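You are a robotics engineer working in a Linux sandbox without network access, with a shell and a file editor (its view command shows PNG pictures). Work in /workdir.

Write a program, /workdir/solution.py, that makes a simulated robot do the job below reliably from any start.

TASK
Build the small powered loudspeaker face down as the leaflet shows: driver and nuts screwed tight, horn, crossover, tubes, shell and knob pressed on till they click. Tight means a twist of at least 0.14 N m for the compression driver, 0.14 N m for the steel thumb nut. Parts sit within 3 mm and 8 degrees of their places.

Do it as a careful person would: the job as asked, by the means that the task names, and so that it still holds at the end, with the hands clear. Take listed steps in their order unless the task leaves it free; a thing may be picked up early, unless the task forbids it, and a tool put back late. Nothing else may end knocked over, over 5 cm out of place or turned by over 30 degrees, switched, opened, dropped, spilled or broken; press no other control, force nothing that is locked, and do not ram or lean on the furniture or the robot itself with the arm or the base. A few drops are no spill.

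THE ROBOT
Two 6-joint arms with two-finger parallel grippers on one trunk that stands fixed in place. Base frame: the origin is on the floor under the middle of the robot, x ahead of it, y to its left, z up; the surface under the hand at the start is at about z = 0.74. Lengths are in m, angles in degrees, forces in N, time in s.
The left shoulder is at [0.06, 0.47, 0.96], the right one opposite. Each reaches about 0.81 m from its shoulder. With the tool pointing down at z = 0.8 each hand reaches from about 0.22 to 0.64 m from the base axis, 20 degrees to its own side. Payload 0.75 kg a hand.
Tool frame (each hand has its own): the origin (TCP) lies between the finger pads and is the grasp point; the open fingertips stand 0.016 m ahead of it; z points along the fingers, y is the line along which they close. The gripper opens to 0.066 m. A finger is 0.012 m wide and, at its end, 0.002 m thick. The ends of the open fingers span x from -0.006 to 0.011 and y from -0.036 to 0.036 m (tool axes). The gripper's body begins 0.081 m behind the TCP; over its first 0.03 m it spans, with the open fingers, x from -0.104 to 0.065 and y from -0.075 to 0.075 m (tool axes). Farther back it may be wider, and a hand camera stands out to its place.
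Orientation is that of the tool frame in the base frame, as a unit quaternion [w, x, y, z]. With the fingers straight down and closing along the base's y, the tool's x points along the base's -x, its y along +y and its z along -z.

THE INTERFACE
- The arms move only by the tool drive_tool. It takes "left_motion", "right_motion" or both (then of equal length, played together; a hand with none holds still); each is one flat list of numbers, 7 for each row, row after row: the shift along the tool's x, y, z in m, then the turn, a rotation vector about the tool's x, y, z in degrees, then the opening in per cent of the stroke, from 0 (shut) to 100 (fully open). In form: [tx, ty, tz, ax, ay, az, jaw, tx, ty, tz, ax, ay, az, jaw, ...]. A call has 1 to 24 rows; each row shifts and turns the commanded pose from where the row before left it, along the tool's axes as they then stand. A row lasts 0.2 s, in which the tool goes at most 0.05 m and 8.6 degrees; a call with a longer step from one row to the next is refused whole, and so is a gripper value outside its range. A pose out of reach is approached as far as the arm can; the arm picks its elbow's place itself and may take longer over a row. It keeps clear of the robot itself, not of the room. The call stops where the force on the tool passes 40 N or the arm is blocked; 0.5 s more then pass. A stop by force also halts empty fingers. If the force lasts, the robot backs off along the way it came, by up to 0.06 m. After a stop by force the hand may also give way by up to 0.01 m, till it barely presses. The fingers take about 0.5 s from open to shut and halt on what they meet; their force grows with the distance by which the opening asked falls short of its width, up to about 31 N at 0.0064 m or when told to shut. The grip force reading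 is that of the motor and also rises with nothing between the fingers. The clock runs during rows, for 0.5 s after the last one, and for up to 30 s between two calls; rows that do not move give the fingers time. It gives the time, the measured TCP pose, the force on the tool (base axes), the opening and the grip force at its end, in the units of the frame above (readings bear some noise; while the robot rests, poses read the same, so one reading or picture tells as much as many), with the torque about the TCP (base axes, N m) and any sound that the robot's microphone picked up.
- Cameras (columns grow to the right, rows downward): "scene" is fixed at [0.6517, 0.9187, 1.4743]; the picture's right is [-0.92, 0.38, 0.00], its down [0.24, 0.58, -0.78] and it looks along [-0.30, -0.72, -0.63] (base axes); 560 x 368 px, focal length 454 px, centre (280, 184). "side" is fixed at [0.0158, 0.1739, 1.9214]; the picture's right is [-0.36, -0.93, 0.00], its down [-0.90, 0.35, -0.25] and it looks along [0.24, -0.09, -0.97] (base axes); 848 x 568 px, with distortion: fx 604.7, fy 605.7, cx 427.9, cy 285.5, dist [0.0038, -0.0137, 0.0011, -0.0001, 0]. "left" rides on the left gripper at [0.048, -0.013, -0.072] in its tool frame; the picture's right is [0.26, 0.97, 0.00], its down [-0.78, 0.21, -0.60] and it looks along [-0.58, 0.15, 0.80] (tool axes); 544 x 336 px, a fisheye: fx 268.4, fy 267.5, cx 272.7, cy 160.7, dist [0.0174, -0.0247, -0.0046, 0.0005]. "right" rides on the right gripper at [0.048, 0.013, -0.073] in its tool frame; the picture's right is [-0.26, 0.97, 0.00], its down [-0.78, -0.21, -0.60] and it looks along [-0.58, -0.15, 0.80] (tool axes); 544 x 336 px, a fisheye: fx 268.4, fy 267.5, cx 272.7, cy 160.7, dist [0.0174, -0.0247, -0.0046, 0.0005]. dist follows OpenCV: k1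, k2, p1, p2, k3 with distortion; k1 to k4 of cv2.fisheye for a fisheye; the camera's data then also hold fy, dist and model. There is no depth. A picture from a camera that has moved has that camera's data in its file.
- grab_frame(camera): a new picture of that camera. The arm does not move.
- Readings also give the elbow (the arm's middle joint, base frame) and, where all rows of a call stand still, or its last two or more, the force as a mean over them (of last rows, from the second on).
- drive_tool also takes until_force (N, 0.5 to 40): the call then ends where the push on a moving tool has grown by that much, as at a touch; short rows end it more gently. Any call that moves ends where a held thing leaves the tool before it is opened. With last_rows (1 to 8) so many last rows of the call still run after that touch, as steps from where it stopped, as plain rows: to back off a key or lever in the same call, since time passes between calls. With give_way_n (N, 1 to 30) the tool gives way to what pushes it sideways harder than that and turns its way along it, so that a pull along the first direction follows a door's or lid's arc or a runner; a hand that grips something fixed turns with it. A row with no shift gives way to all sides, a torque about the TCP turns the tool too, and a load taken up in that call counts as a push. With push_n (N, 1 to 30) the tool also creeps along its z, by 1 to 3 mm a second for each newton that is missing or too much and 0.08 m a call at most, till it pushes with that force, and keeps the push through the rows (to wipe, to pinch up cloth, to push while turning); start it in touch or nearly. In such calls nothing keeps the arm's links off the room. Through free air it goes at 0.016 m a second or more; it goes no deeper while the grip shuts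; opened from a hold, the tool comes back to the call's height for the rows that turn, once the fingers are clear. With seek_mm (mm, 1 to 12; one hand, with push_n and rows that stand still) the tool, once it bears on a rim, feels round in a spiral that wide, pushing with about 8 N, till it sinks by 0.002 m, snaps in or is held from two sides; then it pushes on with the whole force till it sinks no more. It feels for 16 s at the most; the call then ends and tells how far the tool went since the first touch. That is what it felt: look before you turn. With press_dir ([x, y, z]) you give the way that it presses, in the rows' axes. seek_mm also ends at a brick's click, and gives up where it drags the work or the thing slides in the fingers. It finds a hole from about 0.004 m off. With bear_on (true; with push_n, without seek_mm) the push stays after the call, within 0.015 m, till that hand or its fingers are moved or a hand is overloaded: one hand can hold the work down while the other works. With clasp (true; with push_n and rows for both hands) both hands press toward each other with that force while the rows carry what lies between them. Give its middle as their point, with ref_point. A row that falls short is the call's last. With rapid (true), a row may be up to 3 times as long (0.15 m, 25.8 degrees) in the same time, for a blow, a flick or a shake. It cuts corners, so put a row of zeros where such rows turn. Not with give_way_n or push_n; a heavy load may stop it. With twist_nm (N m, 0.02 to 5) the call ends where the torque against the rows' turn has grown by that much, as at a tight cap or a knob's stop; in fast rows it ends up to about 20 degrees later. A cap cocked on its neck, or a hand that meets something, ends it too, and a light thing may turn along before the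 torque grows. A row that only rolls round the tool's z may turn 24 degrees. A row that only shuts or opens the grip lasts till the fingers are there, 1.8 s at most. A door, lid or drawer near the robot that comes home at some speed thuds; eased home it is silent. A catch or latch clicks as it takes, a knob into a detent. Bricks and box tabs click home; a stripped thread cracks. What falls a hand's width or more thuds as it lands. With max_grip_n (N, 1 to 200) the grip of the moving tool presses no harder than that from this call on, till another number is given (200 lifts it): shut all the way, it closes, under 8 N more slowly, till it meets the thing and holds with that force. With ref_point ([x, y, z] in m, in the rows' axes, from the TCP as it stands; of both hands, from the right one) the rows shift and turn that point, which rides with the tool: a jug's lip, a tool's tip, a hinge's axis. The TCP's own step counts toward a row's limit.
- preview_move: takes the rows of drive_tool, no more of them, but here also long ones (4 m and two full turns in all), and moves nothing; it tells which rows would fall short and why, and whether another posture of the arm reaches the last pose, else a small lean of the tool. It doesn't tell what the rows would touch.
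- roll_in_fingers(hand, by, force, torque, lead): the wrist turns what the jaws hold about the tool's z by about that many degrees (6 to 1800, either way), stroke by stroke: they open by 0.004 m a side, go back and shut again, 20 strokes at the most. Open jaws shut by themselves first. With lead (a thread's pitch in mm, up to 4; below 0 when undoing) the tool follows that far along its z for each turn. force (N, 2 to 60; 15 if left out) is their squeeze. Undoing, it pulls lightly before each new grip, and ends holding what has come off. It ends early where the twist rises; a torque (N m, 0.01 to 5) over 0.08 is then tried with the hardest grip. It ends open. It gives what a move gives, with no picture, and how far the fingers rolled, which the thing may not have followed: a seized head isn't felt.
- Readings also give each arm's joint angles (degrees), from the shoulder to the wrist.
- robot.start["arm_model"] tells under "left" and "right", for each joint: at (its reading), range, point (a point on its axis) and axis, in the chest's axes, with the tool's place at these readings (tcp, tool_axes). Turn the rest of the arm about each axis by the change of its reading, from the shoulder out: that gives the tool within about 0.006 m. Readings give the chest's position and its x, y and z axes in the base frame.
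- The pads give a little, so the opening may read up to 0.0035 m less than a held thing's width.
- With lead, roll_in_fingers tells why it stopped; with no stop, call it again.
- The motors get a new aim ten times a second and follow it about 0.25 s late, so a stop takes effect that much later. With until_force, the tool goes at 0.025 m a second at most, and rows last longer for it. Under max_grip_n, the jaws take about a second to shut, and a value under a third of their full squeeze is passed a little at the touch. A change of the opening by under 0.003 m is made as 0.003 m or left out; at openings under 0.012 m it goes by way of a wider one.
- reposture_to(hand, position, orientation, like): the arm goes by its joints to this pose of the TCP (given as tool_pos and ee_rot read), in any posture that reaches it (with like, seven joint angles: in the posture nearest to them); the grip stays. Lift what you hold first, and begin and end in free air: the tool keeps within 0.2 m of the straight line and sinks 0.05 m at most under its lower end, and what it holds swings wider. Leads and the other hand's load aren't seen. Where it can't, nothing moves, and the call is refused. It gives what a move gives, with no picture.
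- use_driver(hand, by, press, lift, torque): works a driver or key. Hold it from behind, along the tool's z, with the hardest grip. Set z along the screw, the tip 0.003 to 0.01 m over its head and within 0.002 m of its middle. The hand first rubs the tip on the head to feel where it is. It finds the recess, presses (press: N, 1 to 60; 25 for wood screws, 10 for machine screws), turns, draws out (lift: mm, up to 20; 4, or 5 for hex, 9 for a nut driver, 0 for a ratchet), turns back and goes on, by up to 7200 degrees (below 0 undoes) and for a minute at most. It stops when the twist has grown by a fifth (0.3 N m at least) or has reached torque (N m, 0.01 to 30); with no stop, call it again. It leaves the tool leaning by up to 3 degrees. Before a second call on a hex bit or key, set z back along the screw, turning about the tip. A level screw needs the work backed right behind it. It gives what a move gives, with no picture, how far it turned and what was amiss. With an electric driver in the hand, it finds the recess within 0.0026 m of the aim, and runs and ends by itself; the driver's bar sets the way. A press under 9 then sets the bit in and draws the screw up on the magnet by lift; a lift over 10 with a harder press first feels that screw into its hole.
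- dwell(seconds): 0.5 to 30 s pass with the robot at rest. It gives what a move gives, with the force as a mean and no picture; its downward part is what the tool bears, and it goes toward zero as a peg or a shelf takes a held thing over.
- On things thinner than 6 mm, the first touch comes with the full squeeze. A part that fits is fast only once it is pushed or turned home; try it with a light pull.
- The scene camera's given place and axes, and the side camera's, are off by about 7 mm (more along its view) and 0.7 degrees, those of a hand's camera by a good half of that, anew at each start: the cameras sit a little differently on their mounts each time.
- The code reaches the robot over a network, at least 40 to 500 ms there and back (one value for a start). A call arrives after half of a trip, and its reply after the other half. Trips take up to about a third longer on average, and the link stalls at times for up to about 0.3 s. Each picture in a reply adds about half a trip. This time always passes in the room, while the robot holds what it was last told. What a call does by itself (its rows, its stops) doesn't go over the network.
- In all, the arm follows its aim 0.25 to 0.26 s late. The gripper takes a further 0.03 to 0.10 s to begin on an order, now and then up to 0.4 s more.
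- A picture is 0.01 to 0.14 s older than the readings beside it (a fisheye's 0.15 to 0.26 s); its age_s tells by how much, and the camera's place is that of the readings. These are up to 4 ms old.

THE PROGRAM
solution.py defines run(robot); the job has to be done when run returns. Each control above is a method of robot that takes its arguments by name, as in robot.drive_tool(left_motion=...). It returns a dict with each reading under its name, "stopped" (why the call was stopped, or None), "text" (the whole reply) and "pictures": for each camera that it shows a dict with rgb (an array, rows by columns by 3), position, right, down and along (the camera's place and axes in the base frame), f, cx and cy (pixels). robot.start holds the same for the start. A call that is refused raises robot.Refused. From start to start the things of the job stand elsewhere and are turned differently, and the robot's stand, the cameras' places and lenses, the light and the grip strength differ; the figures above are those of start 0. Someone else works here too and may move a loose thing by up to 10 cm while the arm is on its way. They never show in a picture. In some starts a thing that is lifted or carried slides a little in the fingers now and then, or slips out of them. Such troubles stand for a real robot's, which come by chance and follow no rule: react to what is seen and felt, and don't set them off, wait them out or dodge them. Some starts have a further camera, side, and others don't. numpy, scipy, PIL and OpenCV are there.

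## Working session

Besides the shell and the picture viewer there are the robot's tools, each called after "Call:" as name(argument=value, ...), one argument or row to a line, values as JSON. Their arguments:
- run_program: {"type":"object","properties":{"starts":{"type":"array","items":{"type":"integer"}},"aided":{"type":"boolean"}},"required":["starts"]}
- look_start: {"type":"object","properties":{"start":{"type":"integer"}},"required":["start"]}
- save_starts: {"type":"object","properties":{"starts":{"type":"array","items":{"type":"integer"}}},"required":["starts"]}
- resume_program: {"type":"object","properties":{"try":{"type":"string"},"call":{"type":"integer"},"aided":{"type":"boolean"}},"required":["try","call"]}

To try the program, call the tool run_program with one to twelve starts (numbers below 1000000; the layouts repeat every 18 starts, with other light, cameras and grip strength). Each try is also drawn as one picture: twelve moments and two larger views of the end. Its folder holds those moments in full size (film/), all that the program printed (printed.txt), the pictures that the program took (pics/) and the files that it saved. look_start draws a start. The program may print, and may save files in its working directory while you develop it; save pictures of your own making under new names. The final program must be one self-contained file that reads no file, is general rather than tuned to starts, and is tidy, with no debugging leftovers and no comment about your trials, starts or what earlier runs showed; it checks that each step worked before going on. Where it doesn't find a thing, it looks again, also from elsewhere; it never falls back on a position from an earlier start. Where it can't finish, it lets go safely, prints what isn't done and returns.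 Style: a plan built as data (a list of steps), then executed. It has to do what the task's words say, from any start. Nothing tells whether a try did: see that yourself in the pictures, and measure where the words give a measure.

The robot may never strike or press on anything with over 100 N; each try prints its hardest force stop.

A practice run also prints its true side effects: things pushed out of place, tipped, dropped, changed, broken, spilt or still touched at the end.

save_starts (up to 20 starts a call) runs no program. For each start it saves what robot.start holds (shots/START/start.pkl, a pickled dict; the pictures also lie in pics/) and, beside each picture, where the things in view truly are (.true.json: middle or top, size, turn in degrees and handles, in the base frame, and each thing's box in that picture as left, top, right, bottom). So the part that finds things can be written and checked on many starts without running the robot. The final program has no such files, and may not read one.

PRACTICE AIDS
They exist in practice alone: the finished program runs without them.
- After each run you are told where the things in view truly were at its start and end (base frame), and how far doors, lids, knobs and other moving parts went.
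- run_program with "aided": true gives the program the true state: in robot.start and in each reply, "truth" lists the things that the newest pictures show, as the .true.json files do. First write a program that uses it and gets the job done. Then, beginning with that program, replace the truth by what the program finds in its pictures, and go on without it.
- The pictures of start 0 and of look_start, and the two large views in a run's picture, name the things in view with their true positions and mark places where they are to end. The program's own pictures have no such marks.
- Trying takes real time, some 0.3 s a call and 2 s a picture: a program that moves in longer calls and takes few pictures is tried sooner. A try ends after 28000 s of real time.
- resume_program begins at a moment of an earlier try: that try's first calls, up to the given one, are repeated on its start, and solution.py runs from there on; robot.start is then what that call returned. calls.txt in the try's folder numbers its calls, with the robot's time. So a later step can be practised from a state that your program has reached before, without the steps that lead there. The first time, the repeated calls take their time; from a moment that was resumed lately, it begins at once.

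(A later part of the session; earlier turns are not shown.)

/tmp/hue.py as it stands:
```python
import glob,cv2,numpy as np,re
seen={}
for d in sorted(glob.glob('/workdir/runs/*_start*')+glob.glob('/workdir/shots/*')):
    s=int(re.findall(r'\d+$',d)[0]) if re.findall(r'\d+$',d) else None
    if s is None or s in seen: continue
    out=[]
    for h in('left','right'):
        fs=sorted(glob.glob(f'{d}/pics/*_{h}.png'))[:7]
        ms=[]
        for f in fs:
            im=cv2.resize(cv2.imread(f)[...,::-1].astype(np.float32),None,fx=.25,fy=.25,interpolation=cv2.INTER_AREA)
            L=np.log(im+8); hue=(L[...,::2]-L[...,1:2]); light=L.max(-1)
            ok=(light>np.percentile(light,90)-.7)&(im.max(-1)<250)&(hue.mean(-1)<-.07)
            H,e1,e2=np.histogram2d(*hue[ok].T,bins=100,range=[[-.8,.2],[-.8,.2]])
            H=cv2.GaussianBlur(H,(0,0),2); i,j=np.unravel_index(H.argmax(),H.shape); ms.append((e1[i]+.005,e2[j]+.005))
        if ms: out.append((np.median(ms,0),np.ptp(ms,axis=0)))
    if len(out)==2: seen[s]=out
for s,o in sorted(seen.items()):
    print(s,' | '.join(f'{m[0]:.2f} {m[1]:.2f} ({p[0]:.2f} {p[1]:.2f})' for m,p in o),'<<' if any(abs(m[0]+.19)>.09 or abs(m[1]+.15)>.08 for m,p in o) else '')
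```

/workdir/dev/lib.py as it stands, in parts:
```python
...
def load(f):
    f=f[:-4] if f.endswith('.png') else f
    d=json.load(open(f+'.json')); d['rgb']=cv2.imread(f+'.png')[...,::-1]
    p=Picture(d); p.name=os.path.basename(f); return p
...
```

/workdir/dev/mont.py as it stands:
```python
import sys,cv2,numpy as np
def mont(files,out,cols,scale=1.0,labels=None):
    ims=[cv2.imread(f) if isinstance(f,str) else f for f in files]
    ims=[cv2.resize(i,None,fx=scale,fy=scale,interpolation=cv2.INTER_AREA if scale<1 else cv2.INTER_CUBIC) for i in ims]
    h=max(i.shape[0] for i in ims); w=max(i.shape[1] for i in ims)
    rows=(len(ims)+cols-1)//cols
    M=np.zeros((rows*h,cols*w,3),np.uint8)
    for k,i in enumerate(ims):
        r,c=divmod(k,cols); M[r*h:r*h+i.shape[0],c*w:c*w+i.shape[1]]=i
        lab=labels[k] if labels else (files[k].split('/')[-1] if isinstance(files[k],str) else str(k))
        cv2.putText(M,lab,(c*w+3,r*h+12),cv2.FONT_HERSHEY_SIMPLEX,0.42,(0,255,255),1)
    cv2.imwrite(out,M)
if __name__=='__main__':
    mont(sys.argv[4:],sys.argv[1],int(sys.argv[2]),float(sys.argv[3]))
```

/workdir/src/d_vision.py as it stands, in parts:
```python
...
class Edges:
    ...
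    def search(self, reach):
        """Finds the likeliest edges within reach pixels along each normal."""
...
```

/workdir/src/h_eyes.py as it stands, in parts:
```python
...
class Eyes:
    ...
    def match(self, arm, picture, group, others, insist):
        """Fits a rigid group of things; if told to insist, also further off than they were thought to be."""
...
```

```bash
cd /workdir && sed -n 75,251p src/d_vision.py; sed -n 1,22p src/b_shapes.py
```

```text
class Edges:
    """The edges of one body that a picture should show, and the picture's edges found across them."""

    def __init__(self, picture, shape, place, others=(), spacing=3.0):
        self.picture, self.place = picture, place
        eye = inverse(place)[:3, 3]
        near = np.linalg.norm(np.clip(eye, shape.corners.min(0), shape.corners.max(0)) - eye)
        points, directions = shape.outline(eye, spacing * max(near, 0.07) / picture.focal[0])
        seen = apply(place, points)
        pixels = picture.project(seen)
        tangent = picture.project(seen + 1e-4 * directions @ place[:3, :3].T) - pixels
        distance = np.linalg.norm(seen, axis=1)
        keep = picture.sees(pixels) & (np.linalg.norm(tangent, axis=1) > 0.3e-4 * picture.focal[0] / distance)
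        points, seen, pixels, distance = points[keep], seen[keep], pixels[keep], distance[keep]
        normal = unit(tangent[keep]) @ np.array([[0.0, 1.0], [-1.0, 0.0]])
        rays = np.vstack([unit(seen), picture.rays(pixels - 0.7 * normal), picture.rays(pixels + 0.7 * normal)])
        depth, material, face = (a.reshape(3, -1) for a in cast_all([(shape, place), *others], rays))
        material = np.where(np.isfinite(depth), material, picture.backdrop(rays).reshape(3, -1))
        alike = material[1] == material[2]
        with np.errstate(invalid="ignore"):
            gap = np.abs(depth[1] - depth[2]) > 4 * MM
        keep = (depth[0] > distance - 0.6 * MM) & (~alike | (face[1] != face[2]))
        keep &= np.isfinite(depth[1:]).any(0) & (depth[1:].min(0) > distance - 6 * MM)
        self.points, self.seen, self.pixels, self.normal = points[keep], seen[keep], pixels[keep], normal[keep]
        self.material, self.distance = material[1:, keep], distance[keep]
        change = PALETTE[self.material[1]] - PALETTE[self.material[0]]
        self.signed = np.linalg.norm(np.nan_to_num(change), axis=1) > 50
        self.change = unit(np.nan_to_num(change))
        self.weight = np.where(self.signed, 1.0, np.where(alike[keep], np.where(gap[keep], 0.3, 0.2), 0.7))
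        slopes = [(picture.project(self.seen + 1e-5 * axis) - self.pixels) / 1e-5 for axis in np.eye(3)]
        by_shift = np.stack([(s * self.normal).sum(1) for s in slopes], 1) @ place[:3, :3]
        self.jacobian = np.c_[by_shift, np.cross(self.points, by_shift)]

    def __len__(self):
        return len(self.points)

    def rate(self, slope, level):
        """How much a colour slope across each edge looks like that edge, from 0 to 1."""
        size = np.linalg.norm(slope, axis=-1)
        along = np.maximum(np.einsum("n...c,nc->n...", slope, self.change), 0)
        signed = self.signed.reshape((-1,) + (1,) * (size.ndim - 1))
        strength = np.where(signed, along * along / np.maximum(size, 1e-6), size) / (2.5 + 0.03 * level)
        return strength ** 2 / (1 + strength ** 2), size

    def search(self, reach):
        """Finds the likeliest edges within reach pixels along each normal."""
        steps = np.arange(-reach - 2, reach + 3.0)
        line = self.pixels[:, None] + steps[None, :, None] * self.normal[:, None]
        tangent = (self.normal @ np.array([[0.0, -1.0], [1.0, 0.0]]))[:, None]
        profile = sum(self.picture.sample(self.picture.smooth, line + k * tangent) for k in (-1, 0, 1)) / 3
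        usable = self.picture.sees(line)
        score, size = self.rate((profile[:, 2:] - profile[:, :-2]) / 2, profile[:, 1:-1].mean(-1))
        before, here, after = size[:, :-2], size[:, 1:-1], size[:, 2:]
        peak = (here >= before) & (here > after) & usable[:, :-4] & usable[:, 4:]
        fine = steps[2:-2] + np.where(peak, 0.5 * (before - after) / np.minimum(before - 2 * here + after, -1e-6), 0)
        score = np.where(peak, score[:, 1:-1], 0)
        best = np.argsort(-score, axis=1)[:, :4]
        self.offsets, self.scores = np.take_along_axis(fine, best, 1), np.take_along_axis(score, best, 1)
        return self

    def match(self, moved, blur):
        """Offsets still to go and their weights, when the edges have moved so far along their normals."""
        miss = self.offsets - moved[:, None]
        share = self.scores * np.exp(-0.5 * (miss / blur) ** 2)
        total = share.sum(1)
        return (share * miss).sum(1) / np.maximum(total, 1e-9), self.weight * total / (total + 0.15)

    def support(self, blur=1.0):
        """Share of the expected edges that the picture shows."""
        if not len(self):
            return 0.0
        found = (self.scores * np.exp(-0.5 * (self.offsets / blur) ** 2)).max(1)
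        return float(found @ self.weight / self.weight.sum())


class Fit:
    """Fits values with a normal prior to a picture of the bodies that they place, and of others that stay."""

    def __init__(self, picture, bodies_of, others, cov, spacing=4.0):
        self.picture, self.bodies_of, self.others, self.spacing = picture, bodies_of, others, spacing
        self.root, self.x = np.linalg.cholesky(cov), np.zeros(len(cov))
        base = [inverse(p) for p in self.places(self.x)]
        self.trust = np.ones(len(base))
        self.chain = np.array([[small_step(b @ p) for b, p in zip(base, self.places(1e-3 * axis))]
                               for axis in np.eye(len(cov))]) / 1e-3

    def places(self, x):
        return [place for _, place in self.bodies_of(self.root @ x)]

    def expected(self, spacing):
        bodies = self.bodies_of(self.root @ self.x)
        return [Edges(self.picture, *body, [*bodies[:i], *bodies[i + 1:], *self.others], spacing)
                for i, body in enumerate(bodies)]

    def slopes(self, edges):
        return [e.jacobian @ self.chain[:, i].T for i, e in enumerate(edges)]

    def shift(self, edges, shifts):
        """Starts afresh from the likeliest values that move each body's edges by its shift in pixels."""
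        information, pull = np.eye(len(self.x)), np.zeros(len(self.x))
        for e, slope, shift in zip(edges, self.slopes(edges), shifts):
            information += slope.T @ slope / max(len(e), 1)
            pull += slope.T @ (e.normal @ shift) / max(len(e), 1)
        self.x = np.linalg.solve(information, pull)

    def settle(self):
        """Refines the values, first by a coarse search if they are vague; false if too little is in view."""
        edges = self.expected(2 * self.spacing)
        slope = np.vstack(self.slopes(edges))
        if sum(e.weight.sum() for e in edges) < 3:
            return False
        doubt = np.sqrt(np.square(slope).sum(1).mean())
        if doubt > 3:
            results = []
            for shift, _ in best_shifts([e for e in edges if len(e)], int(min(3.5 * doubt, 45)), 2 + (doubt > 6), 2):
                self.shift(edges, [shift] * len(edges))
                results.append((self.refine((int(min(doubt + 3, 12)), 5, 3)).support(), self.x, self.edges))
            _, self.x, self.edges = max(results, key=lambda result: result[0])
        else:
            self.refine((7, 3) if doubt > 1.2 else (4,))
        self.trust[:] = [np.clip(5 * e.support() - 0.75, 0, 1) for e in self.edges]
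        self.refine((2,))
        return True

    def found(self):
        return sum(e.support() * e.weight.sum() for e in self.edges)

    def support(self):
        return self.found() / max(self.weight(), 1e-6)

    def weight(self):
        return sum(e.weight.sum() for e in self.edges)

    def refine(self, reaches):
        for reach in reaches:
            self.edges = [e.search(reach) for e in self.expected(self.spacing * (1.5 if reach > 5 else 1))]
            slopes, step = self.slopes(self.edges), np.zeros(len(self.x))
            for blur in np.geomspace(max(0.6 * reach, 0.8), max(0.2 * reach, 0.6), 8):
                information, pull = np.eye(len(step)), -(self.x + step)
                for e, slope, trust in zip(self.edges, slopes, self.trust):
                    miss, weight = e.match(slope @ step, blur)
                    weight = trust * weight / (1.5 * max(blur, 1.0)) ** 2 / (1 + e.weight.sum() / 120)
                    information += slope.T @ (slope * weight[:, None])
                    pull += slope.T @ (weight * miss)
                step += np.linalg.solve(information, pull)
            self.x = self.x + step
        for e, slope in zip(self.edges, slopes):
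            e.offsets = e.offsets - (slope @ step)[:, None]
        self.values, self.cov = self.root @ self.x, self.root @ np.linalg.inv(information) @ self.root.T
        return self


def small_step(a):
    return np.r_[a[:3, 3], (a[2, 1] - a[1, 2]) / 2, (a[0, 2] - a[2, 0]) / 2, (a[1, 0] - a[0, 1]) / 2]


def best_shifts(edges, reach, stride=2, count=3):
    """Shifts in pixels, best first, that lay the expected edges on those of the picture, with their scores."""
    picture = edges[0].picture
    blurred = cv2.GaussianBlur(picture.rgb.astype(np.float32), (0, 0), 0.6 * stride)
    gradient = [cv2.Sobel(blurred, cv2.CV_32F, *order, ksize=1) * 0.5 * picture.usable[..., None]
                for order in ((1, 0), (0, 1))]
    steps = np.arange(-(reach // stride), reach // stride + 1) * stride
    shifts = np.stack(np.meshgrid(steps, steps), -1)
    total = np.zeros(shifts.shape[:2])
    for e in edges:
        where = e.pixels[:, None, None] + shifts
        slope = sum(picture.sample(g, where) * e.normal[:, k, None, None, None].astype(np.float32)
                    for k, g in enumerate(gradient))
        score, _ = e.rate(0.7 * slope, picture.sample(blurred.mean(-1), where))
        total += np.tensordot(e.weight, score, 1)
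    total /= max(sum(e.weight.sum() for e in edges), 1e-6)
    peaks = np.argwhere(total >= cv2.dilate(total, np.ones((3, 3))))
    peaks = sorted(peaks, key=lambda p: -total[p[0], p[1]])[:count]
    return [(shifts[r, c].astype(float), float(total[r, c])) for r, c in peaks]


# ---------------------------------------------------------------- shapes

# Rough colours. None stands for bare metal, which may look like anything.
COLOURS = {
    "table": (150, 195, 155), "wood": (185, 145, 85), "black": (38, 38, 38), "white": (205, 205, 200),
    "grey": (85, 85, 90), "green": (45, 130, 70), "yellow": (215, 175, 45), "red": (185, 45, 40),
    "blue": (45, 85, 165), "orange": (215, 115, 45), "copper": (110, 70, 30), "finger": (28, 30, 26),
    "shell": (58, 58, 62), "bore": (40, 45, 42), "brass": None, "steel": None, "plate": None, "unknown": None,
}
MATERIALS = list(COLOURS)
PALETTE = np.array([COLOURS[m] or (np.nan,) * 3 for m in MATERIALS], float)
BOX_FACES = ((0, 1, 2, 3), (4, 5, 6, 7), (0, 1, 5, 4), (1, 2, 6, 5), (2, 3, 7, 6), (3, 0, 4, 7))
BOX_EDGES = [(i, (i + 1) % 4) for i in range(4)] + [(4 + i, 4 + (i + 1) % 4) for i in range(4)] + [
    (i, i + 4) for i in range(4)]


class Shape:
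    """A rigid thing made of six-sided blocks and upright cones, given in mm and kept in m."""

    def __init__(self):
        self.blocks, self.faces, self.cones, self.lines, self.rings = [], [], [], [], []
        self.corners = np.zeros((0, 3))
```

View /workdir/runs/026_start121/film.png

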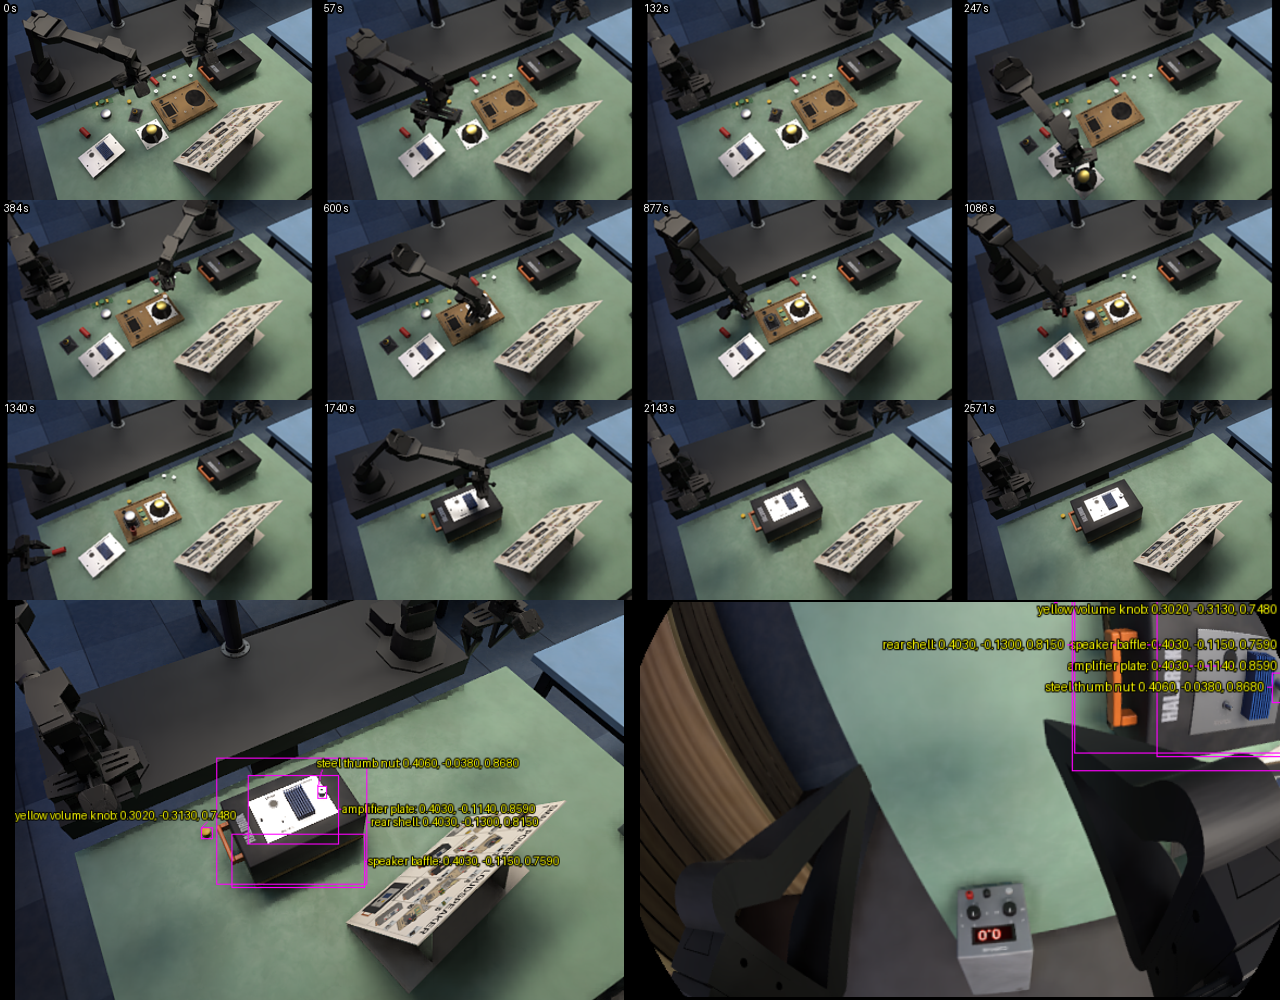

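Call:
save_starts(
  starts=[500,501,502,503,504,505,506,507,508,509,510,511,512,513,514,515,516,517,518,519],
)

```text
shots/500: start.pkl, pics/000_scene.true.json, pics/000_right.true.json, pics/000_left.true.json, pics/000_side.true.json
shots/501: start.pkl, pics/000_scene.true.json, pics/000_right.true.json, pics/000_left.true.json, pics/000_side.true.json
shots/502: start.pkl, pics/000_scene.true.json, pics/000_right.true.json, pics/000_left.true.json, pics/000_side.true.json
shots/503: start.pkl, pics/000_scene.true.json, pics/000_right.true.json, pics/000_left.true.json, pics/000_side.true.json
shots/504: start.pkl, pics/000_scene.true.json, pics/000_right.true.json, pics/000_left.true.json, pics/000_side.true.json
shots/505: start.pkl, pics/000_scene.true.json, pics/000_right.true.json, pics/000_left.true.json, pics/000_side.true.json
shots/506: start.pkl, pics/000_scene.true.json, pics/000_right.true.json, pics/000_left.true.json, pics/000_side.true.json
shots/507: start.pkl, pics/000_scene.true.json, pics/000_right.true.json, pics/000_left.true.json, pics/000_side.true.json
shots/508: start.pkl, pics/000_scene.true.json, pics/000_right.true.json, pics/000_left.true.json, pics/000_side.true.json
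shots/509: start.pkl, pics/000_scene.true.json, pics/000_right.true.json, pics/000_left.true.json, pics/000_side.true.json
shots/510: start.pkl, pics/000_scene.true.json, pics/000_right.true.json, pics/000_left.true.json, pics/000_side.true.json
shots/511: start.pkl, pics/000_scene.true.json, pics/000_right.true.json, pics/000_left.true.json, pics/000_side.true.json
shots/512: start.pkl, pics/000_scene.true.json, pics/000_right.true.json, pics/000_left.true.json, pics/000_side.true.json
shots/513: start.pkl, pics/000_scene.true.json, pics/000_right.true.json, pics/000_left.true.json, pics/000_side.true.json
shots/514: start.pkl, pics/000_scene.true.json, pics/000_right.true.json, pics/000_left.true.json, pics/000_side.true.json
shots/515: start.pkl, pics/000_scene.true.json, pics/000_right.true.json, pics/000_left.true.json, pics/000_side.true.json
shots/516: start.pkl, pics/000_scene.true.json, pics/000_right.true.json, pics/000_left.true.json, pics/000_side.true.json
shots/517: start.pkl, pics/000_scene.true.json, pics/000_right.true.json, pics/000_left.true.json, pics/000_side.true.json
shots/518: start.pkl, pics/000_scene.true.json, pics/000_right.true.json, pics/000_left.true.json, pics/000_side.true.json
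shots/519: start.pkl, pics/000_scene.true.json, pics/000_right.true.json, pics/000_left.true.json, pics/000_side.true.json
```

```bash
cd /workdir && python3 - <<'E'
import glob,json,re
calls={int(l.split()[0]):(float(l.split()[1]),l.split()[3]) for l in open('runs/026_start121/calls.txt')}
fs=sorted(glob.glob('runs/026_start121/pics/*.json'),key=lambda f:int(f.split('/')[-1].split('_')[0]))
for f in fs:
    n=int(f.split('/')[-1].split('_')[0])
    if n and 1760<calls[n][0]<1900:
        d=json.load(open(f)); print(f.split('/')[-1],calls[n][0],[round(x,3) for x in d['position']],[round(x,2) for x in d['along']])
E
```

```text
964_right.json 1769.8 [0.361, -0.076, 0.998] [0.57, -0.14, -0.81]
969_left.json 1777.9 [0.351, 0.141, 0.889] [-0.75, -0.24, -0.62]
971_left.json 1785.4 [0.343, 0.14, 0.85] [-0.75, -0.25, -0.62]
975_left.json 1792.5 [0.334, 0.141, 0.849] [-0.75, -0.24, -0.62]
978_left.json 1801.2 [0.364, 0.011, 0.983] [0.53, -0.59, -0.61]
980_left.json 1805.2 [0.364, 0.011, 0.962] [0.53, -0.59, -0.61]
982_left.json 1808.4 [0.364, 0.012, 0.953] [0.53, -0.58, -0.61]
985_left.json 1811.8 [0.364, 0.013, 0.943] [0.53, -0.59, -0.61]
992_left.json 1825.5 [0.36, 0.022, 0.985] [0.53, -0.59, -0.61]
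996_right.json 1833.2 [0.45, -0.023, 1.029] [-0.57, -0.1, -0.82]
998_right.json 1835.5 [0.451, -0.022, 0.986] [-0.57, -0.1, -0.82]
1000_right.json 1840.4 [0.451, -0.021, 0.961] [-0.57, -0.1, -0.82]
1006_right.json 1847.1 [0.449, -0.024, 0.953] [-0.59, -0.1, -0.81]
1014_right.json 1860.7 [0.449, -0.024, 0.96] [-0.57, -0.09, -0.82]
1023_right.json 1872.8 [0.448, -0.024, 0.951] [-0.58, -0.1, -0.81]
1029_right.json 1888.5 [0.449, -0.023, 0.962] [-0.57, -0.09, -0.82]Traceback (most recent call last):
  File "<stdin>", line 6, in <module>
KeyError: 1364
```

Call:
save_starts(
  starts=[520,521,522,523,524,525,526,527,528,529,530,531,532,533,534,535,536,537,538,539],
)

```text
shots/520: start.pkl, pics/000_scene.true.json, pics/000_right.true.json, pics/000_left.true.json, pics/000_side.true.json
shots/521: start.pkl, pics/000_scene.true.json, pics/000_right.true.json, pics/000_left.true.json, pics/000_side.true.json
shots/522: start.pkl, pics/000_scene.true.json, pics/000_right.true.json, pics/000_left.true.json, pics/000_side.true.json
shots/523: start.pkl, pics/000_scene.true.json, pics/000_right.true.json, pics/000_left.true.json, pics/000_side.true.json
shots/524: start.pkl, pics/000_scene.true.json, pics/000_right.true.json, pics/000_left.true.json, pics/000_side.true.json
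shots/525: start.pkl, pics/000_scene.true.json, pics/000_right.true.json, pics/000_left.true.json, pics/000_side.true.json
shots/526: start.pkl, pics/000_scene.true.json, pics/000_right.true.json, pics/000_left.true.json, pics/000_side.true.json
shots/527: start.pkl, pics/000_scene.true.json, pics/000_right.true.json, pics/000_left.true.json, pics/000_side.true.json
shots/528: start.pkl, pics/000_scene.true.json, pics/000_right.true.json, pics/000_left.true.json, pics/000_side.true.json
shots/529: start.pkl, pics/000_scene.true.json, pics/000_right.true.json, pics/000_left.true.json, pics/000_side.true.json
shots/530: start.pkl, pics/000_scene.true.json, pics/000_right.true.json, pics/000_left.true.json, pics/000_side.true.json
shots/531: start.pkl, pics/000_scene.true.json, pics/000_right.true.json, pics/000_left.true.json, pics/000_side.true.json
shots/532: start.pkl, pics/000_scene.true.json, pics/000_right.true.json, pics/000_left.true.json, pics/000_side.true.json
shots/533: start.pkl, pics/000_scene.true.json, pics/000_right.true.json, pics/000_left.true.json, pics/000_side.true.json
shots/534: start.pkl, pics/000_scene.true.json, pics/000_right.true.json, pics/000_left.true.json, pics/000_side.true.json
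shots/535: start.pkl, pics/000_scene.true.json, pics/000_right.true.json, pics/000_left.true.json, pics/000_side.true.json
shots/536: start.pkl, pics/000_scene.true.json, pics/000_right.true.json, pics/000_left.true.json, pics/000_side.true.json
shots/537: start.pkl, pics/000_scene.true.json, pics/000_right.true.json, pics/000_left.true.json, pics/000_side.true.json
shots/538: start.pkl, pics/000_scene.true.json, pics/000_right.true.json, pics/000_left.true.json, pics/000_side.true.json
shots/539: start.pkl, pics/000_scene.true.json, pics/000_right.true.json, pics/000_left.true.json, pics/000_side.true.json
```

```bash
cd /workdir && python3 - <<'E'
import glob,json,re
calls={int(l.split()[0]):(float(l.split()[1]),l.split()[3]) for l in open('runs/026_start121/calls.txt')}
fs=sorted(glob.glob('runs/026_start121/pics/*.json'),key=lambda f:int(f.split('/')[-1].split('_')[0]))
out=[]
for f in fs:
    n=int(f.split('/')[-1].split('_')[0])
    if n in calls and 1940<calls[n][0]<2060:
        d=json.load(open(f)); print(f.split('/')[-1],calls[n][0],[round(x,3) for x in d['position']],[round(x,2) for x in d['along']]); out.append(f[:-4]+'png')
open('/tmp/l.txt','w').write(' '.join(out))
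E
python3 dev/mont.py /tmp/m.png 4 0.6 $(cat /tmp/l.txt | cut -d' ' -f1-20); python3 /tmp/hue.py | awk '$1>=500 && /<</'
```

```text
1060_right.json 1950.0 [0.446, -0.025, 0.955] [-0.57, -0.1, -0.82]
1065_right.json 1956.8 [0.446, -0.025, 0.955] [-0.57, -0.09, -0.82]
1073_right.json 1972.2 [0.445, -0.045, 1.007] [-0.58, 0.15, -0.8]
1075_right.json 1975.9 [0.269, 0.071, 0.904] [-0.58, 0.2, -0.79]
1077_right.json 1980.5 [0.269, 0.07, 0.865] [-0.58, 0.21, -0.79]
1081_right.json 1986.6 [0.269, 0.07, 0.865] [-0.59, 0.21, -0.78]
1090_left.json 2012.6 [0.183, 0.051, 1.007] [0.41, 0.2, -0.89]
1092_left.json 2016.0 [0.119, 0.116, 0.942] [0.69, -0.17, -0.7]
1094_left.json 2019.8 [0.269, 0.057, 0.95] [0.08, 0.19, -0.98]
1096_left.json 2026.4 [0.396, 0.102, 1.022] [0.71, -0.18, -0.68]
1098_left.json 2029.8 [0.186, 0.025, 1.042] [0.58, 0.04, -0.81]
1100_left.json 2033.7 [0.246, 0.245, 1.057] [0.41, 0.19, -0.89]
1102_left.json 2039.3 [0.307, 0.485, 1.056] [0.43, 0.2, -0.88]
1104_left.json 2041.8 [0.47, 0.516, 1.043] [0.58, 0.19, -0.79]
1106_left.json 2047.4 [0.472, 0.265, 1.045] [0.57, 0.19, -0.8]
1109_right.json 2050.9 [0.403, -0.102, 1.016] [0.71, 0.26, -0.66]
1111_right.json 2054.4 [0.24, -0.016, 1.053] [0.45, 0.01, -0.89]
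1113_right.json 2057.7 [0.245, -0.249, 1.051] [0.44, -0.11, -0.89]
500 -0.09 -0.17 (0.00 0.00) | -0.21 -0.09 (0.00 0.00) <<
502 -0.08 -0.14 (0.00 0.00) | -0.20 -0.09 (0.00 0.00) <<
505 -0.22 -0.07 (0.00 0.00) | -0.20 -0.07 (0.00 0.00) <<
510 -0.22 -0.08 (0.00 0.00) | -0.23 -0.06 (0.00 0.00) <<
514 -0.29 -0.07 (0.00 0.00) | -0.24 -0.09 (0.00 0.00) <<
525 -0.30 -0.04 (0.00 0.00) | -0.23 -0.07 (0.00 0.00) <<
530 -0.23 -0.09 (0.00 0.00) | -0.22 -0.07 (0.00 0.00) <<
```

View /tmp/m.png

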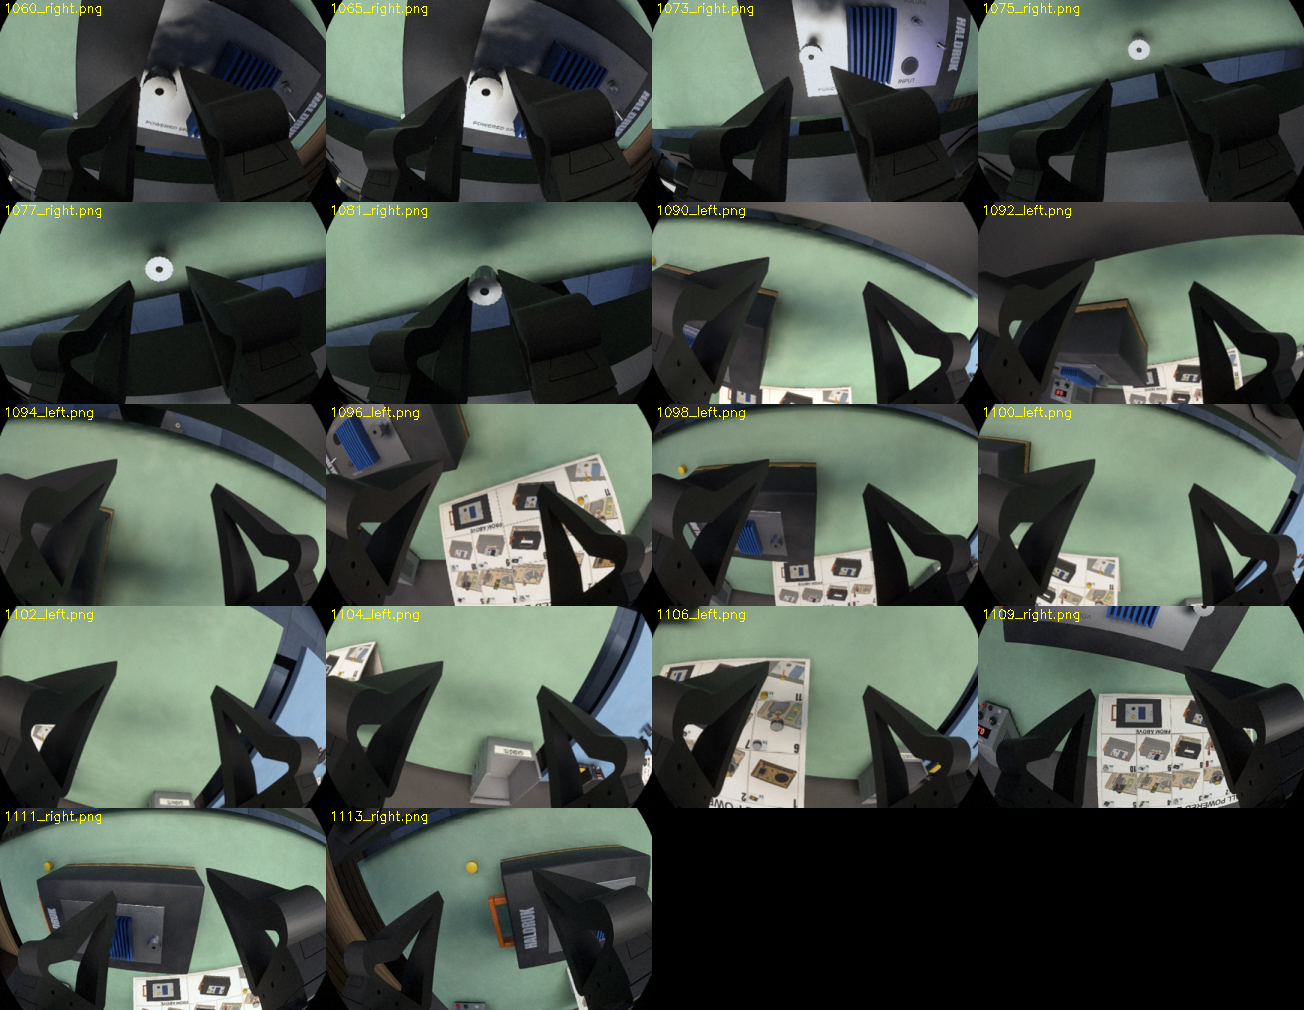

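```bash
cd /workdir && ls -d runs/02[1-4]* | tr '\n' ' '; echo; for f in runs/02[1234]_start*/log.txt; do python3 - "$f" <<'E'
import sys,re
L=open(sys.argv[1]).read().split('\n')
for i,l in enumerate(L):
    m=re.match(r'TROUBLE .* the (\w+) slipped',l)
    if m:
        k=m.group(1); inj=[x for x in L[max(i-8,0):i] if 'INJECTED' in x]
        mv=[x for x in L[max(i-8,0):i] if 'drive_tool' in x]
        pos=re.search(r'pos=(\[.*?\])',mv[-1]).group(1) if mv else ''
        f=[x for x in L[i:i+400] if x.startswith('found '+k)]
        print(sys.argv[1].split('/')[1],'INJ' if inj else 'nat',k,pos,'->',f[0][6+len(k):] if f else None)
E
done; cat src/g_arm.py
```

```text
runs/021_start19 runs/021_start20 runs/021_start21 runs/021_start22 runs/021_start24 runs/021_start25 runs/022_start21 runs/022_start25 runs/022_start26 runs/022_start28 runs/022_start29 runs/022_start30 runs/022_start31 runs/022_start32 runs/022_start33 runs/022_start34 runs/023_start54 runs/023_start55 runs/023_start56 runs/023_start57 runs/023_start58 runs/023_start59 runs/023_start60 runs/023_start61 runs/023_start62 runs/023_start67 runs/024_start100 runs/024_start101 runs/024_start102 runs/024_start103 runs/024_start104 runs/024_start105 runs/024_start106 runs/024_start107 runs/024_start108 runs/024_start109 runs/024_start110 runs/024_start111 
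021_start24 nat shell [0.4241, 0.526, 0.9491] ->  (470.4,508.3,740.0) yaw 70.0 tilt 0.0
022_start30 nat horn [0.3278, -0.442, 0.8367] ->  (338.7,-442.4,740.0) yaw 16.9 tilt 0.0
022_start30 nat nut [0.3021, 0.0371, 0.8694] ->  (664.2,-142.7,740.0) yaw 0.0 tilt 0.0
022_start34 nat nut [0.3979, 0.2075, 0.8981] ->  (396.5,320.7,750.5) yaw 46.8 tilt 90.0
023_start54 INJ woofer [0.4035, 0.0641, 0.8485] ->  (406.8,59.0,760.0) yaw 74.8 tilt 0.0
023_start54 INJ nut [0.4546, 0.0713, 0.9041] ->  (517.9,91.0,750.5) yaw -144.8 tilt 90.0
023_start54 INJ nut [0.3498, 0.6625, 0.8072] -> None
023_start54 nat tube [0.2867, -0.1263, 0.8286] ->  (280.8,-184.5,753.3) yaw 15.5 tilt 90.0
023_start55 INJ tube [0.4871, -0.1434, 0.8344] ->  (479.4,-142.5,753.3) yaw 51.2 tilt 90.0
023_start55 INJ tube [0.476, -0.386, 0.838] ->  (363.6,-334.8,753.3) yaw 45.8 tilt 90.0
023_start55 INJ tube [0.3748, -0.2965, 0.8388] ->  (410.2,-332.3,753.3) yaw 70.1 tilt 90.0
023_start55 INJ knob [0.3842, -0.0345, 0.9306] ->  (380.7,-15.6,855.0) yaw 0.0 tilt 0.0
023_start55 INJ knob [0.4973, -0.1788, 0.9245] ->  (495.6,-182.4,740.0) yaw -0.0 tilt 0.0
023_start56 INJ knob [0.3694, 0.2725, 0.8077] ->  (367.4,284.3,740.0) yaw -0.0 tilt 0.0
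023_start56 INJ tube [0.3089, -0.0875, 0.9017] -> None
023_start59 INJ tube [0.4106, -0.4172, 0.8351] ->  (385.1,-498.0,753.3) yaw 131.1 tilt 90.0
023_start59 INJ knob [0.4389, -0.1912, 0.821] ->  (437.0,-194.2,740.0) yaw -0.0 tilt 0.0
023_start59 INJ woofer [0.602, -0.4576, 0.8383] ->  (594.8,-460.0,740.0) yaw 12.7 tilt 0.0
023_start59 INJ nut [0.3741, 0.121, 0.8106] ->  (373.5,121.5,740.0) yaw 0.0 tilt 0.0
023_start59 INJ crossover [0.5169, -0.4066, 0.837] ->  (516.6,-407.0,740.0) yaw 84.5 tilt 0.0
023_start59 INJ crossover [0.5049, -0.3614, 0.8363] ->  (504.7,-361.7,740.0) yaw 86.1 tilt 0.0
023_start59 INJ tube [0.5166, -0.443, 0.8108] ->  (466.5,-448.2,753.3) yaw 2.5 tilt 90.0
023_start59 INJ shell [0.3756, -0.0327, 0.9458] ->  (483.1,-128.1,740.0) yaw -81.9 tilt 0.0
023_start60 INJ horn [0.3092, -0.3057, 0.8383] ->  (313.6,-307.7,740.0) yaw 170.5 tilt 0.0
023_start60 nat horn [0.31, -0.3106, 0.8086] ->  (297.2,-304.6,740.0) yaw 164.7 tilt 0.0
023_start60 nat driver [0.3585, -0.2101, 0.8458] ->  (355.5,-241.2,740.0) yaw -0.0 tilt 0.0
023_start60 INJ tube [0.4424, -0.3079, 0.8771] ->  (405.7,-301.6,740.0) yaw 0.0 tilt 0.0
023_start61 INJ shell [0.358, 0.461, 0.9439] ->  (374.6,460.2,740.0) yaw -75.2 tilt 0.0
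023_start61 INJ nut [0.458, 0.2479, 0.8538] ->  (425.8,284.5,740.0) yaw -0.0 tilt 0.0
023_start61 INJ shell [0.3156, 0.1503, 0.9315] ->  (411.6,155.9,740.0) yaw -90.6 tilt 0.0
023_start62 INJ tube [0.2985, -0.0477, 0.8508] ->  (189.4,-59.1,753.3) yaw 4.8 tilt 90.0
023_start62 INJ tube [0.2788, -0.1918, 0.8725] ->  (180.5,-245.7,753.3) yaw 36.4 tilt 90.0
023_start62 INJ nut [0.3576, 0.1636, 0.9163] ->  (335.7,77.3,855.0) yaw -0.0 tilt 0.0
023_start67 INJ horn [0.3479, -0.3228, 0.8407] ->  (386.2,-357.5,740.0) yaw 11.2 tilt 0.0
023_start67 INJ driver [0.355, -0.2527, 0.8432] ->  (375.0,-376.8,768.0) yaw -90.0 tilt 180.0
023_start67 INJ tube [0.3941, -0.4997, 0.7913] ->  (397.5,-508.4,753.3) yaw 144.0 tilt 90.0
024_start106 nat nut [0.3845, 0.173, 0.8106] ->  (672.2,308.4,740.0) yaw -0.0 tilt 0.0
024_start106 nat horn [0.4505, -0.1197, 0.8527] ->  (472.3,-146.8,740.0) yaw 78.4 tilt 0.0
024_start106 nat shell [0.5771, 0.4807, 0.9487] ->  (584.1,482.4,740.0) yaw 113.8 tilt 0.0
024_start107 nat nut [0.3798, 0.0936, 0.7989] ->  (347.7,161.7,762.0) yaw 0.0 tilt 180.0
024_start107 nat nut [0.3555, 0.4373, 0.7819] ->  (353.3,451.6,762.0) yaw 0.0 tilt 180.0
024_start108 nat horn [0.2534, 0.0275, 0.8095] ->  (258.1,26.6,740.0) yaw 178.1 tilt 0.0
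024_start108 nat driver [0.2777, -0.223, 0.7945] ->  (277.5,-220.9,740.0) yaw -0.0 tilt 0.0
024_start110 nat tube [0.32, 0.2441, 0.8501] ->  (314.5,168.6,753.3) yaw 29.4 tilt 90.0
024_start110 nat nut [0.3345, 0.3263, 0.8703] ->  (282.6,336.5,762.0) yaw 90.0 tilt 180.0
024_start110 nat horn [0.3821, -0.1846, 0.8536] ->  (381.9,-189.7,740.0) yaw 96.4 tilt 0.0
# ---------------------------------------------------------------- arms

STROKE = 0.066
SOFTNESS = np.radians([0.17, 0.168, 0.168, 0.6, 0.6, 0.0])
FRICTION = np.radians([0.24, 0.09, 0.06, 0.12, 0.05, 0.2])
LOAD_FRICTION = np.radians([0.0, 0.088, 0.1, 0.1, 0.1, 0.0])
SLACK = np.radians([0.07, 0.07, 0.07, 0.15, 0.15, 0.25])
MOST_ROWS = 24


class Trouble(Exception):
    """A step did not go as it should."""


class Arm:
    """One arm: where it truly is by its readings and their estimated errors, and how to get it somewhere."""

    def __init__(self, robot, belief, hand):
        start = robot.start
        self.robot, self.belief, self.hand = robot, belief, hand
        self.kinematics = Kinematics(start["arm_model"][hand], np.array(start["chest position"]))
        self.mount = inverse(tool_of(start, hand)) @ Picture(start["pictures"][hand]).read
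        self.offsets = belief.add(np.radians([0.9, 0.9, 1.2, 2.5, 2.2, 3.2]))
        self.sag = belief.add(np.radians([0.03, 0.06]))
        self.stand = belief.add(spread_of(2.0, (0.25, 0.25, 0.01)))
        self.reach = belief.add(np.array([0.3, 0.3, 1.5]) * MM)
        self.slack = belief.add(SLACK)
        self.seat = belief.add(spread_of(3.0, 0.3))
        self.side = np.sign(self.kinematics.shoulder[1])
        self.held, self.load, self.width, self.jaw, self.pushing = None, 0.0, 0.0, 100.0, 0.0
        self.picture, self.clicks, self.halted = None, 0, False
        self.q = self.kinematics.solve(tool_of(start, hand))
        self.way = np.zeros(6)
        self.note(start)

    def note(self, reply):
        q = self.kinematics.solve(tool_of(reply, self.hand))
        moved = np.degrees(np.abs(q - self.q)).max()
        keep = np.exp(-moved / 12) * (0.85 if moved > 0.15 else 1.0)
        self.belief.loosen(self.slack, SLACK * np.sqrt(1 - keep ** 2), keep)
        self.q, self.opening, self.reply = q, reply[self.hand + "_grip_width"], reply
        self.torque = self.kinematics.weight(q, self.load)

    def slots(self):
        return [*self.offsets, *self.sag, *self.stand, *self.reach, *self.slack]

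    def frames(self, values, torque):
        """Joint errors, and the errors before the shoulder and after the last joint."""
        errors = values[self.offsets] + values[self.slack]
        errors[1:3] += values[self.sag] * torque[1:3]
        shoulder = self.kinematics.shoulder
        return errors, pose(shoulder) @ nudge(values[self.stand]) @ pose(-shoulder), pose(values[self.reach])

    def pose(self, values=None, q=None):
        errors, before, after = self.frames(self.belief.mean if values is None else values, self.torque)
        return before @ self.kinematics.forward((self.q if q is None else q) + errors) @ after

    def camera_seat(self, values=None):
        step = (self.belief.mean if values is None else values)[self.seat]
        return pose(step[:3]) @ self.mount @ pose(rotation=turn(step[3:]))

    def camera(self, values=None):
        return self.pose(values) @ self.camera_seat(values)

    def joints_for(self, tool):
        """What the joints read when the tool is truly there."""
        torque = self.kinematics.weight(self.kinematics.solve(tool), self.load)
        errors, before, after = self.frames(self.belief.mean, torque)
        return self.kinematics.solve(inverse(before) @ tool @ inverse(after)) - errors

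    def lead(self, q, way):
        """How far the command is ahead of joints that move this way."""
        torque = self.kinematics.weight(q, self.load)
        return way * (FRICTION + LOAD_FRICTION * np.abs(torque)) - SOFTNESS * torque

    def call(self, control, **arguments):
        reply = getattr(self.robot, control)(**arguments)
        self.note(reply)
        self.clicks += any("heard" in line and "snap" in line for line in reply["text"].splitlines())
        if reply["stopped"]:
            self.halted, self.pushing = True, 0.0
        return reply

    def brace(self):
        """A stop makes the measured pose the command; this gives the command its lead again."""
        if self.halted:
            self.halted, self.way, forward = False, np.zeros(6), self.kinematics.forward
            self.drive(split_step(inverse(forward(self.q)) @ forward(self.q + self.lead(self.q, self.way)), self.jaw))

    def hold(self, thing, load=0.0):
        self.held, self.load, self.width = thing, load, self.opening

    def has_lost(self):
        return self.held is not None and self.opening < 0.4 * self.width

    def drive(self, rows, **options):
        return self.call("drive_tool", **{self.hand + "_motion": [float(v) for row in rows for v in row]}, **options)

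    def follow(self, path, rest=0, **options):
        """Leads the joint readings along a path, with the command ahead by the joints' sag and friction."""
        self.brace()
        rows, way, last = [], np.zeros(6), self.q
        command = self.kinematics.forward(self.q + self.lead(self.q, self.way))
        for q in path:
            going = np.abs(q - last) > np.radians(0.06)
            way, last = np.where(going, np.sign(q - last), way), np.where(going, q, last)
            before, command = command, self.kinematics.forward(q + self.lead(q, way))
            rows += split_step(inverse(before) @ command, self.jaw)
        rows += [[0] * 6 + [self.jaw]] * rest
        self.way = way
        for first in range(0, len(rows), MOST_ROWS):
            reply = self.drive(rows[first:first + MOST_ROWS], **options)
            if reply["stopped"]:
                break
        return reply

    def path_to(self, tool, start, stride, degrees=7.0):
        """Joint path on which the wrist goes straight and the tool turns about the vertical as far as it can.

        Where that would twist the forearm round, the hand's joints turn evenly instead.
        """
        kinematics, goal = self.kinematics, self.joints_for(tool)
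        a, b = kinematics.forward(start), kinematics.forward(goal)
        change = b[:3, :3] @ a[:3, :3].T
        tilt = rotvec(about("z", -yaw_of(change)) @ change)
        wrists = [p[:3, 3] - kinematics.hand * p[:3, 2] for p in (a, b)]
        rolled = np.degrees(goal[0] - start[0] - goal[5] + start[5] - goal[3] * np.cos(goal[4])
                            + start[3] * np.cos(start[4]))
        yaw = rolled + wrap(yaw_of(change) - rolled)
        count = int(np.ceil(1.25 * max(norm(b[:3, 3] - a[:3, 3]) / stride,
                                       np.hypot(yaw, np.degrees(norm(tilt))) / degrees, 0.1)))
        path, shares = [], np.arange(1, count + 1) / count
        shares = 0.5 * shares + 0.25 * (1 - np.cos(np.pi * shares))
        for share in shares:
            rotation = about("z", share * yaw) @ turn(share * tilt) @ a[:3, :3]
            wrist = wrists[0] + share * (wrists[1] - wrists[0])
            q = kinematics.solve(pose(wrist + kinematics.hand * rotation[:, 2], rotation))
            expected = start[5] + share * (goal[5] - start[5])
            q[5] = expected + np.radians(wrap(np.degrees(q[5] - expected)))
            path.append(q)
        twists, bends = np.degrees(np.transpose(path)[3:5])
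        if np.abs(twists).max() > 82 or bends.min() < 9 or np.abs(np.diff([start, *path], axis=0)).max() > 0.45:
            for q, share in zip(path, shares):
                q[3:] = start[3:] + share * (goal[3:] - start[3:])
        return path

    def move(self, *tools, stride=0.04, rest=0, **options):
        path = [self.q]
        for tool in tools:
            path += self.path_to(tool, path[-1], stride)
        return self.follow(path[1:], rest, **options)

    def is_wound(self):
        """Whether the forearm has rolled over into the other posture."""
        return abs(self.reply[self.hand + "_joint angles"][4]) > 110

    def unwind(self, tool):
        q = self.kinematics.solve(tool)
        x, y, z, w = Rotation.from_matrix(tool[:3, :3]).as_quat()
        self.call("reposture_to", hand=self.hand, position=tool[:3, 3].tolist(), orientation=[w, x, y, z],
                  like=np.insert(np.degrees(q * self.kinematics.signs), 2, 0).tolist())
        self.halted = True

    def miss(self, tool):
        """Distance and angle from the tool to a pose."""
        step = step_of(inverse(self.pose()) @ tool)
        return norm(step[:3]), float(np.degrees(norm(step[3:])))

    def settle(self, tool, within):
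        """Corrects the pose till it is good enough, asking a little less each time, and less of the height."""
        for leeway in (1, 1.3, 1.6, 2, 2.4, 2.8):
            if norm((self.pose() - tool)[:3, 3] * (1, 1, 0.55)) < leeway * within and self.miss(tool)[1] < 0.8 * leeway:
                break
            self.move(tool, stride=0.01, rest=1)

    def aim_jaws(self, opening):
        self.jaw = float(np.clip(100 * opening / STROKE, 0, 100))

    def still(self, rows, **options):
        return self.drive([[0] * 6 + [self.jaw]] * rows, **options)

    def grip(self, opening, force=200):
        self.aim_jaws(opening)
        return self.still(1, max_grip_n=force)

    def roll(self, degrees, pace, rest=0, **options):
        """Turns the last joint alone, by pace degrees a row; gives the reply and how far it went.

        That shakes the other joints a little way out of their friction.
        """
        count, before = min(int(abs(degrees) / pace) + 1, MOST_ROWS - rest), self.q[5]
        rows = [[0] * 5 + [np.clip(degrees / count, -pace, pace), self.jaw]] * count
        reply = self.drive(rows + [[0] * 6 + [self.jaw]] * rest, **options)
        self.way = self.way * (1 - min(abs(degrees) / 1200, 0.25))
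        return reply, float(np.degrees(self.q[5] - before))

    def bear_down(self, force):
        """Adds to the downward push by leading the command as far as the soft joints give to that force."""
        self.brace()
        kinematics = self.kinematics
        give = SOFTNESS * (kinematics.weight(self.q, force / 9.81) - kinematics.weight(self.q))
        step = step_of(inverse(kinematics.forward(self.q)) @ kinematics.forward(self.q + give))
        rows = [[*share * step[:3], *np.degrees(share * step[3:]), self.jaw] for share in (0.4, 0.35, 0.25, 0, 0)]
        self.pushing += force
        return self.drive(rows)

    def ease(self):
        if self.pushing:
            self.bear_down(-self.pushing)

    def press(self, force, rows=4, **options):
        """Creeps straight down till the tool pushes with this force."""
        self.brace()
        here, lower = (self.kinematics.forward(self.joints_for(lifted(self.pose(), -depth))) for depth in (0, 0.01))
        down = unit((inverse(here) @ lower)[:3, 3])
        return self.still(rows, push_n=force, press_dir=down.tolist(), **options)


def split_step(step, jaw):
    """Rows short enough for the robot that make up a step of the tool."""
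    spin = rotvec(step[:3, :3])
    count = int(max(norm(step[:3, 3]) / 0.049, np.degrees(norm(spin)) / 8.5)) + 1
    return [[*(turn(-spin * i / count) @ step[:3, 3] / count), *np.degrees(spin / count), jaw] for i in range(count)]
```

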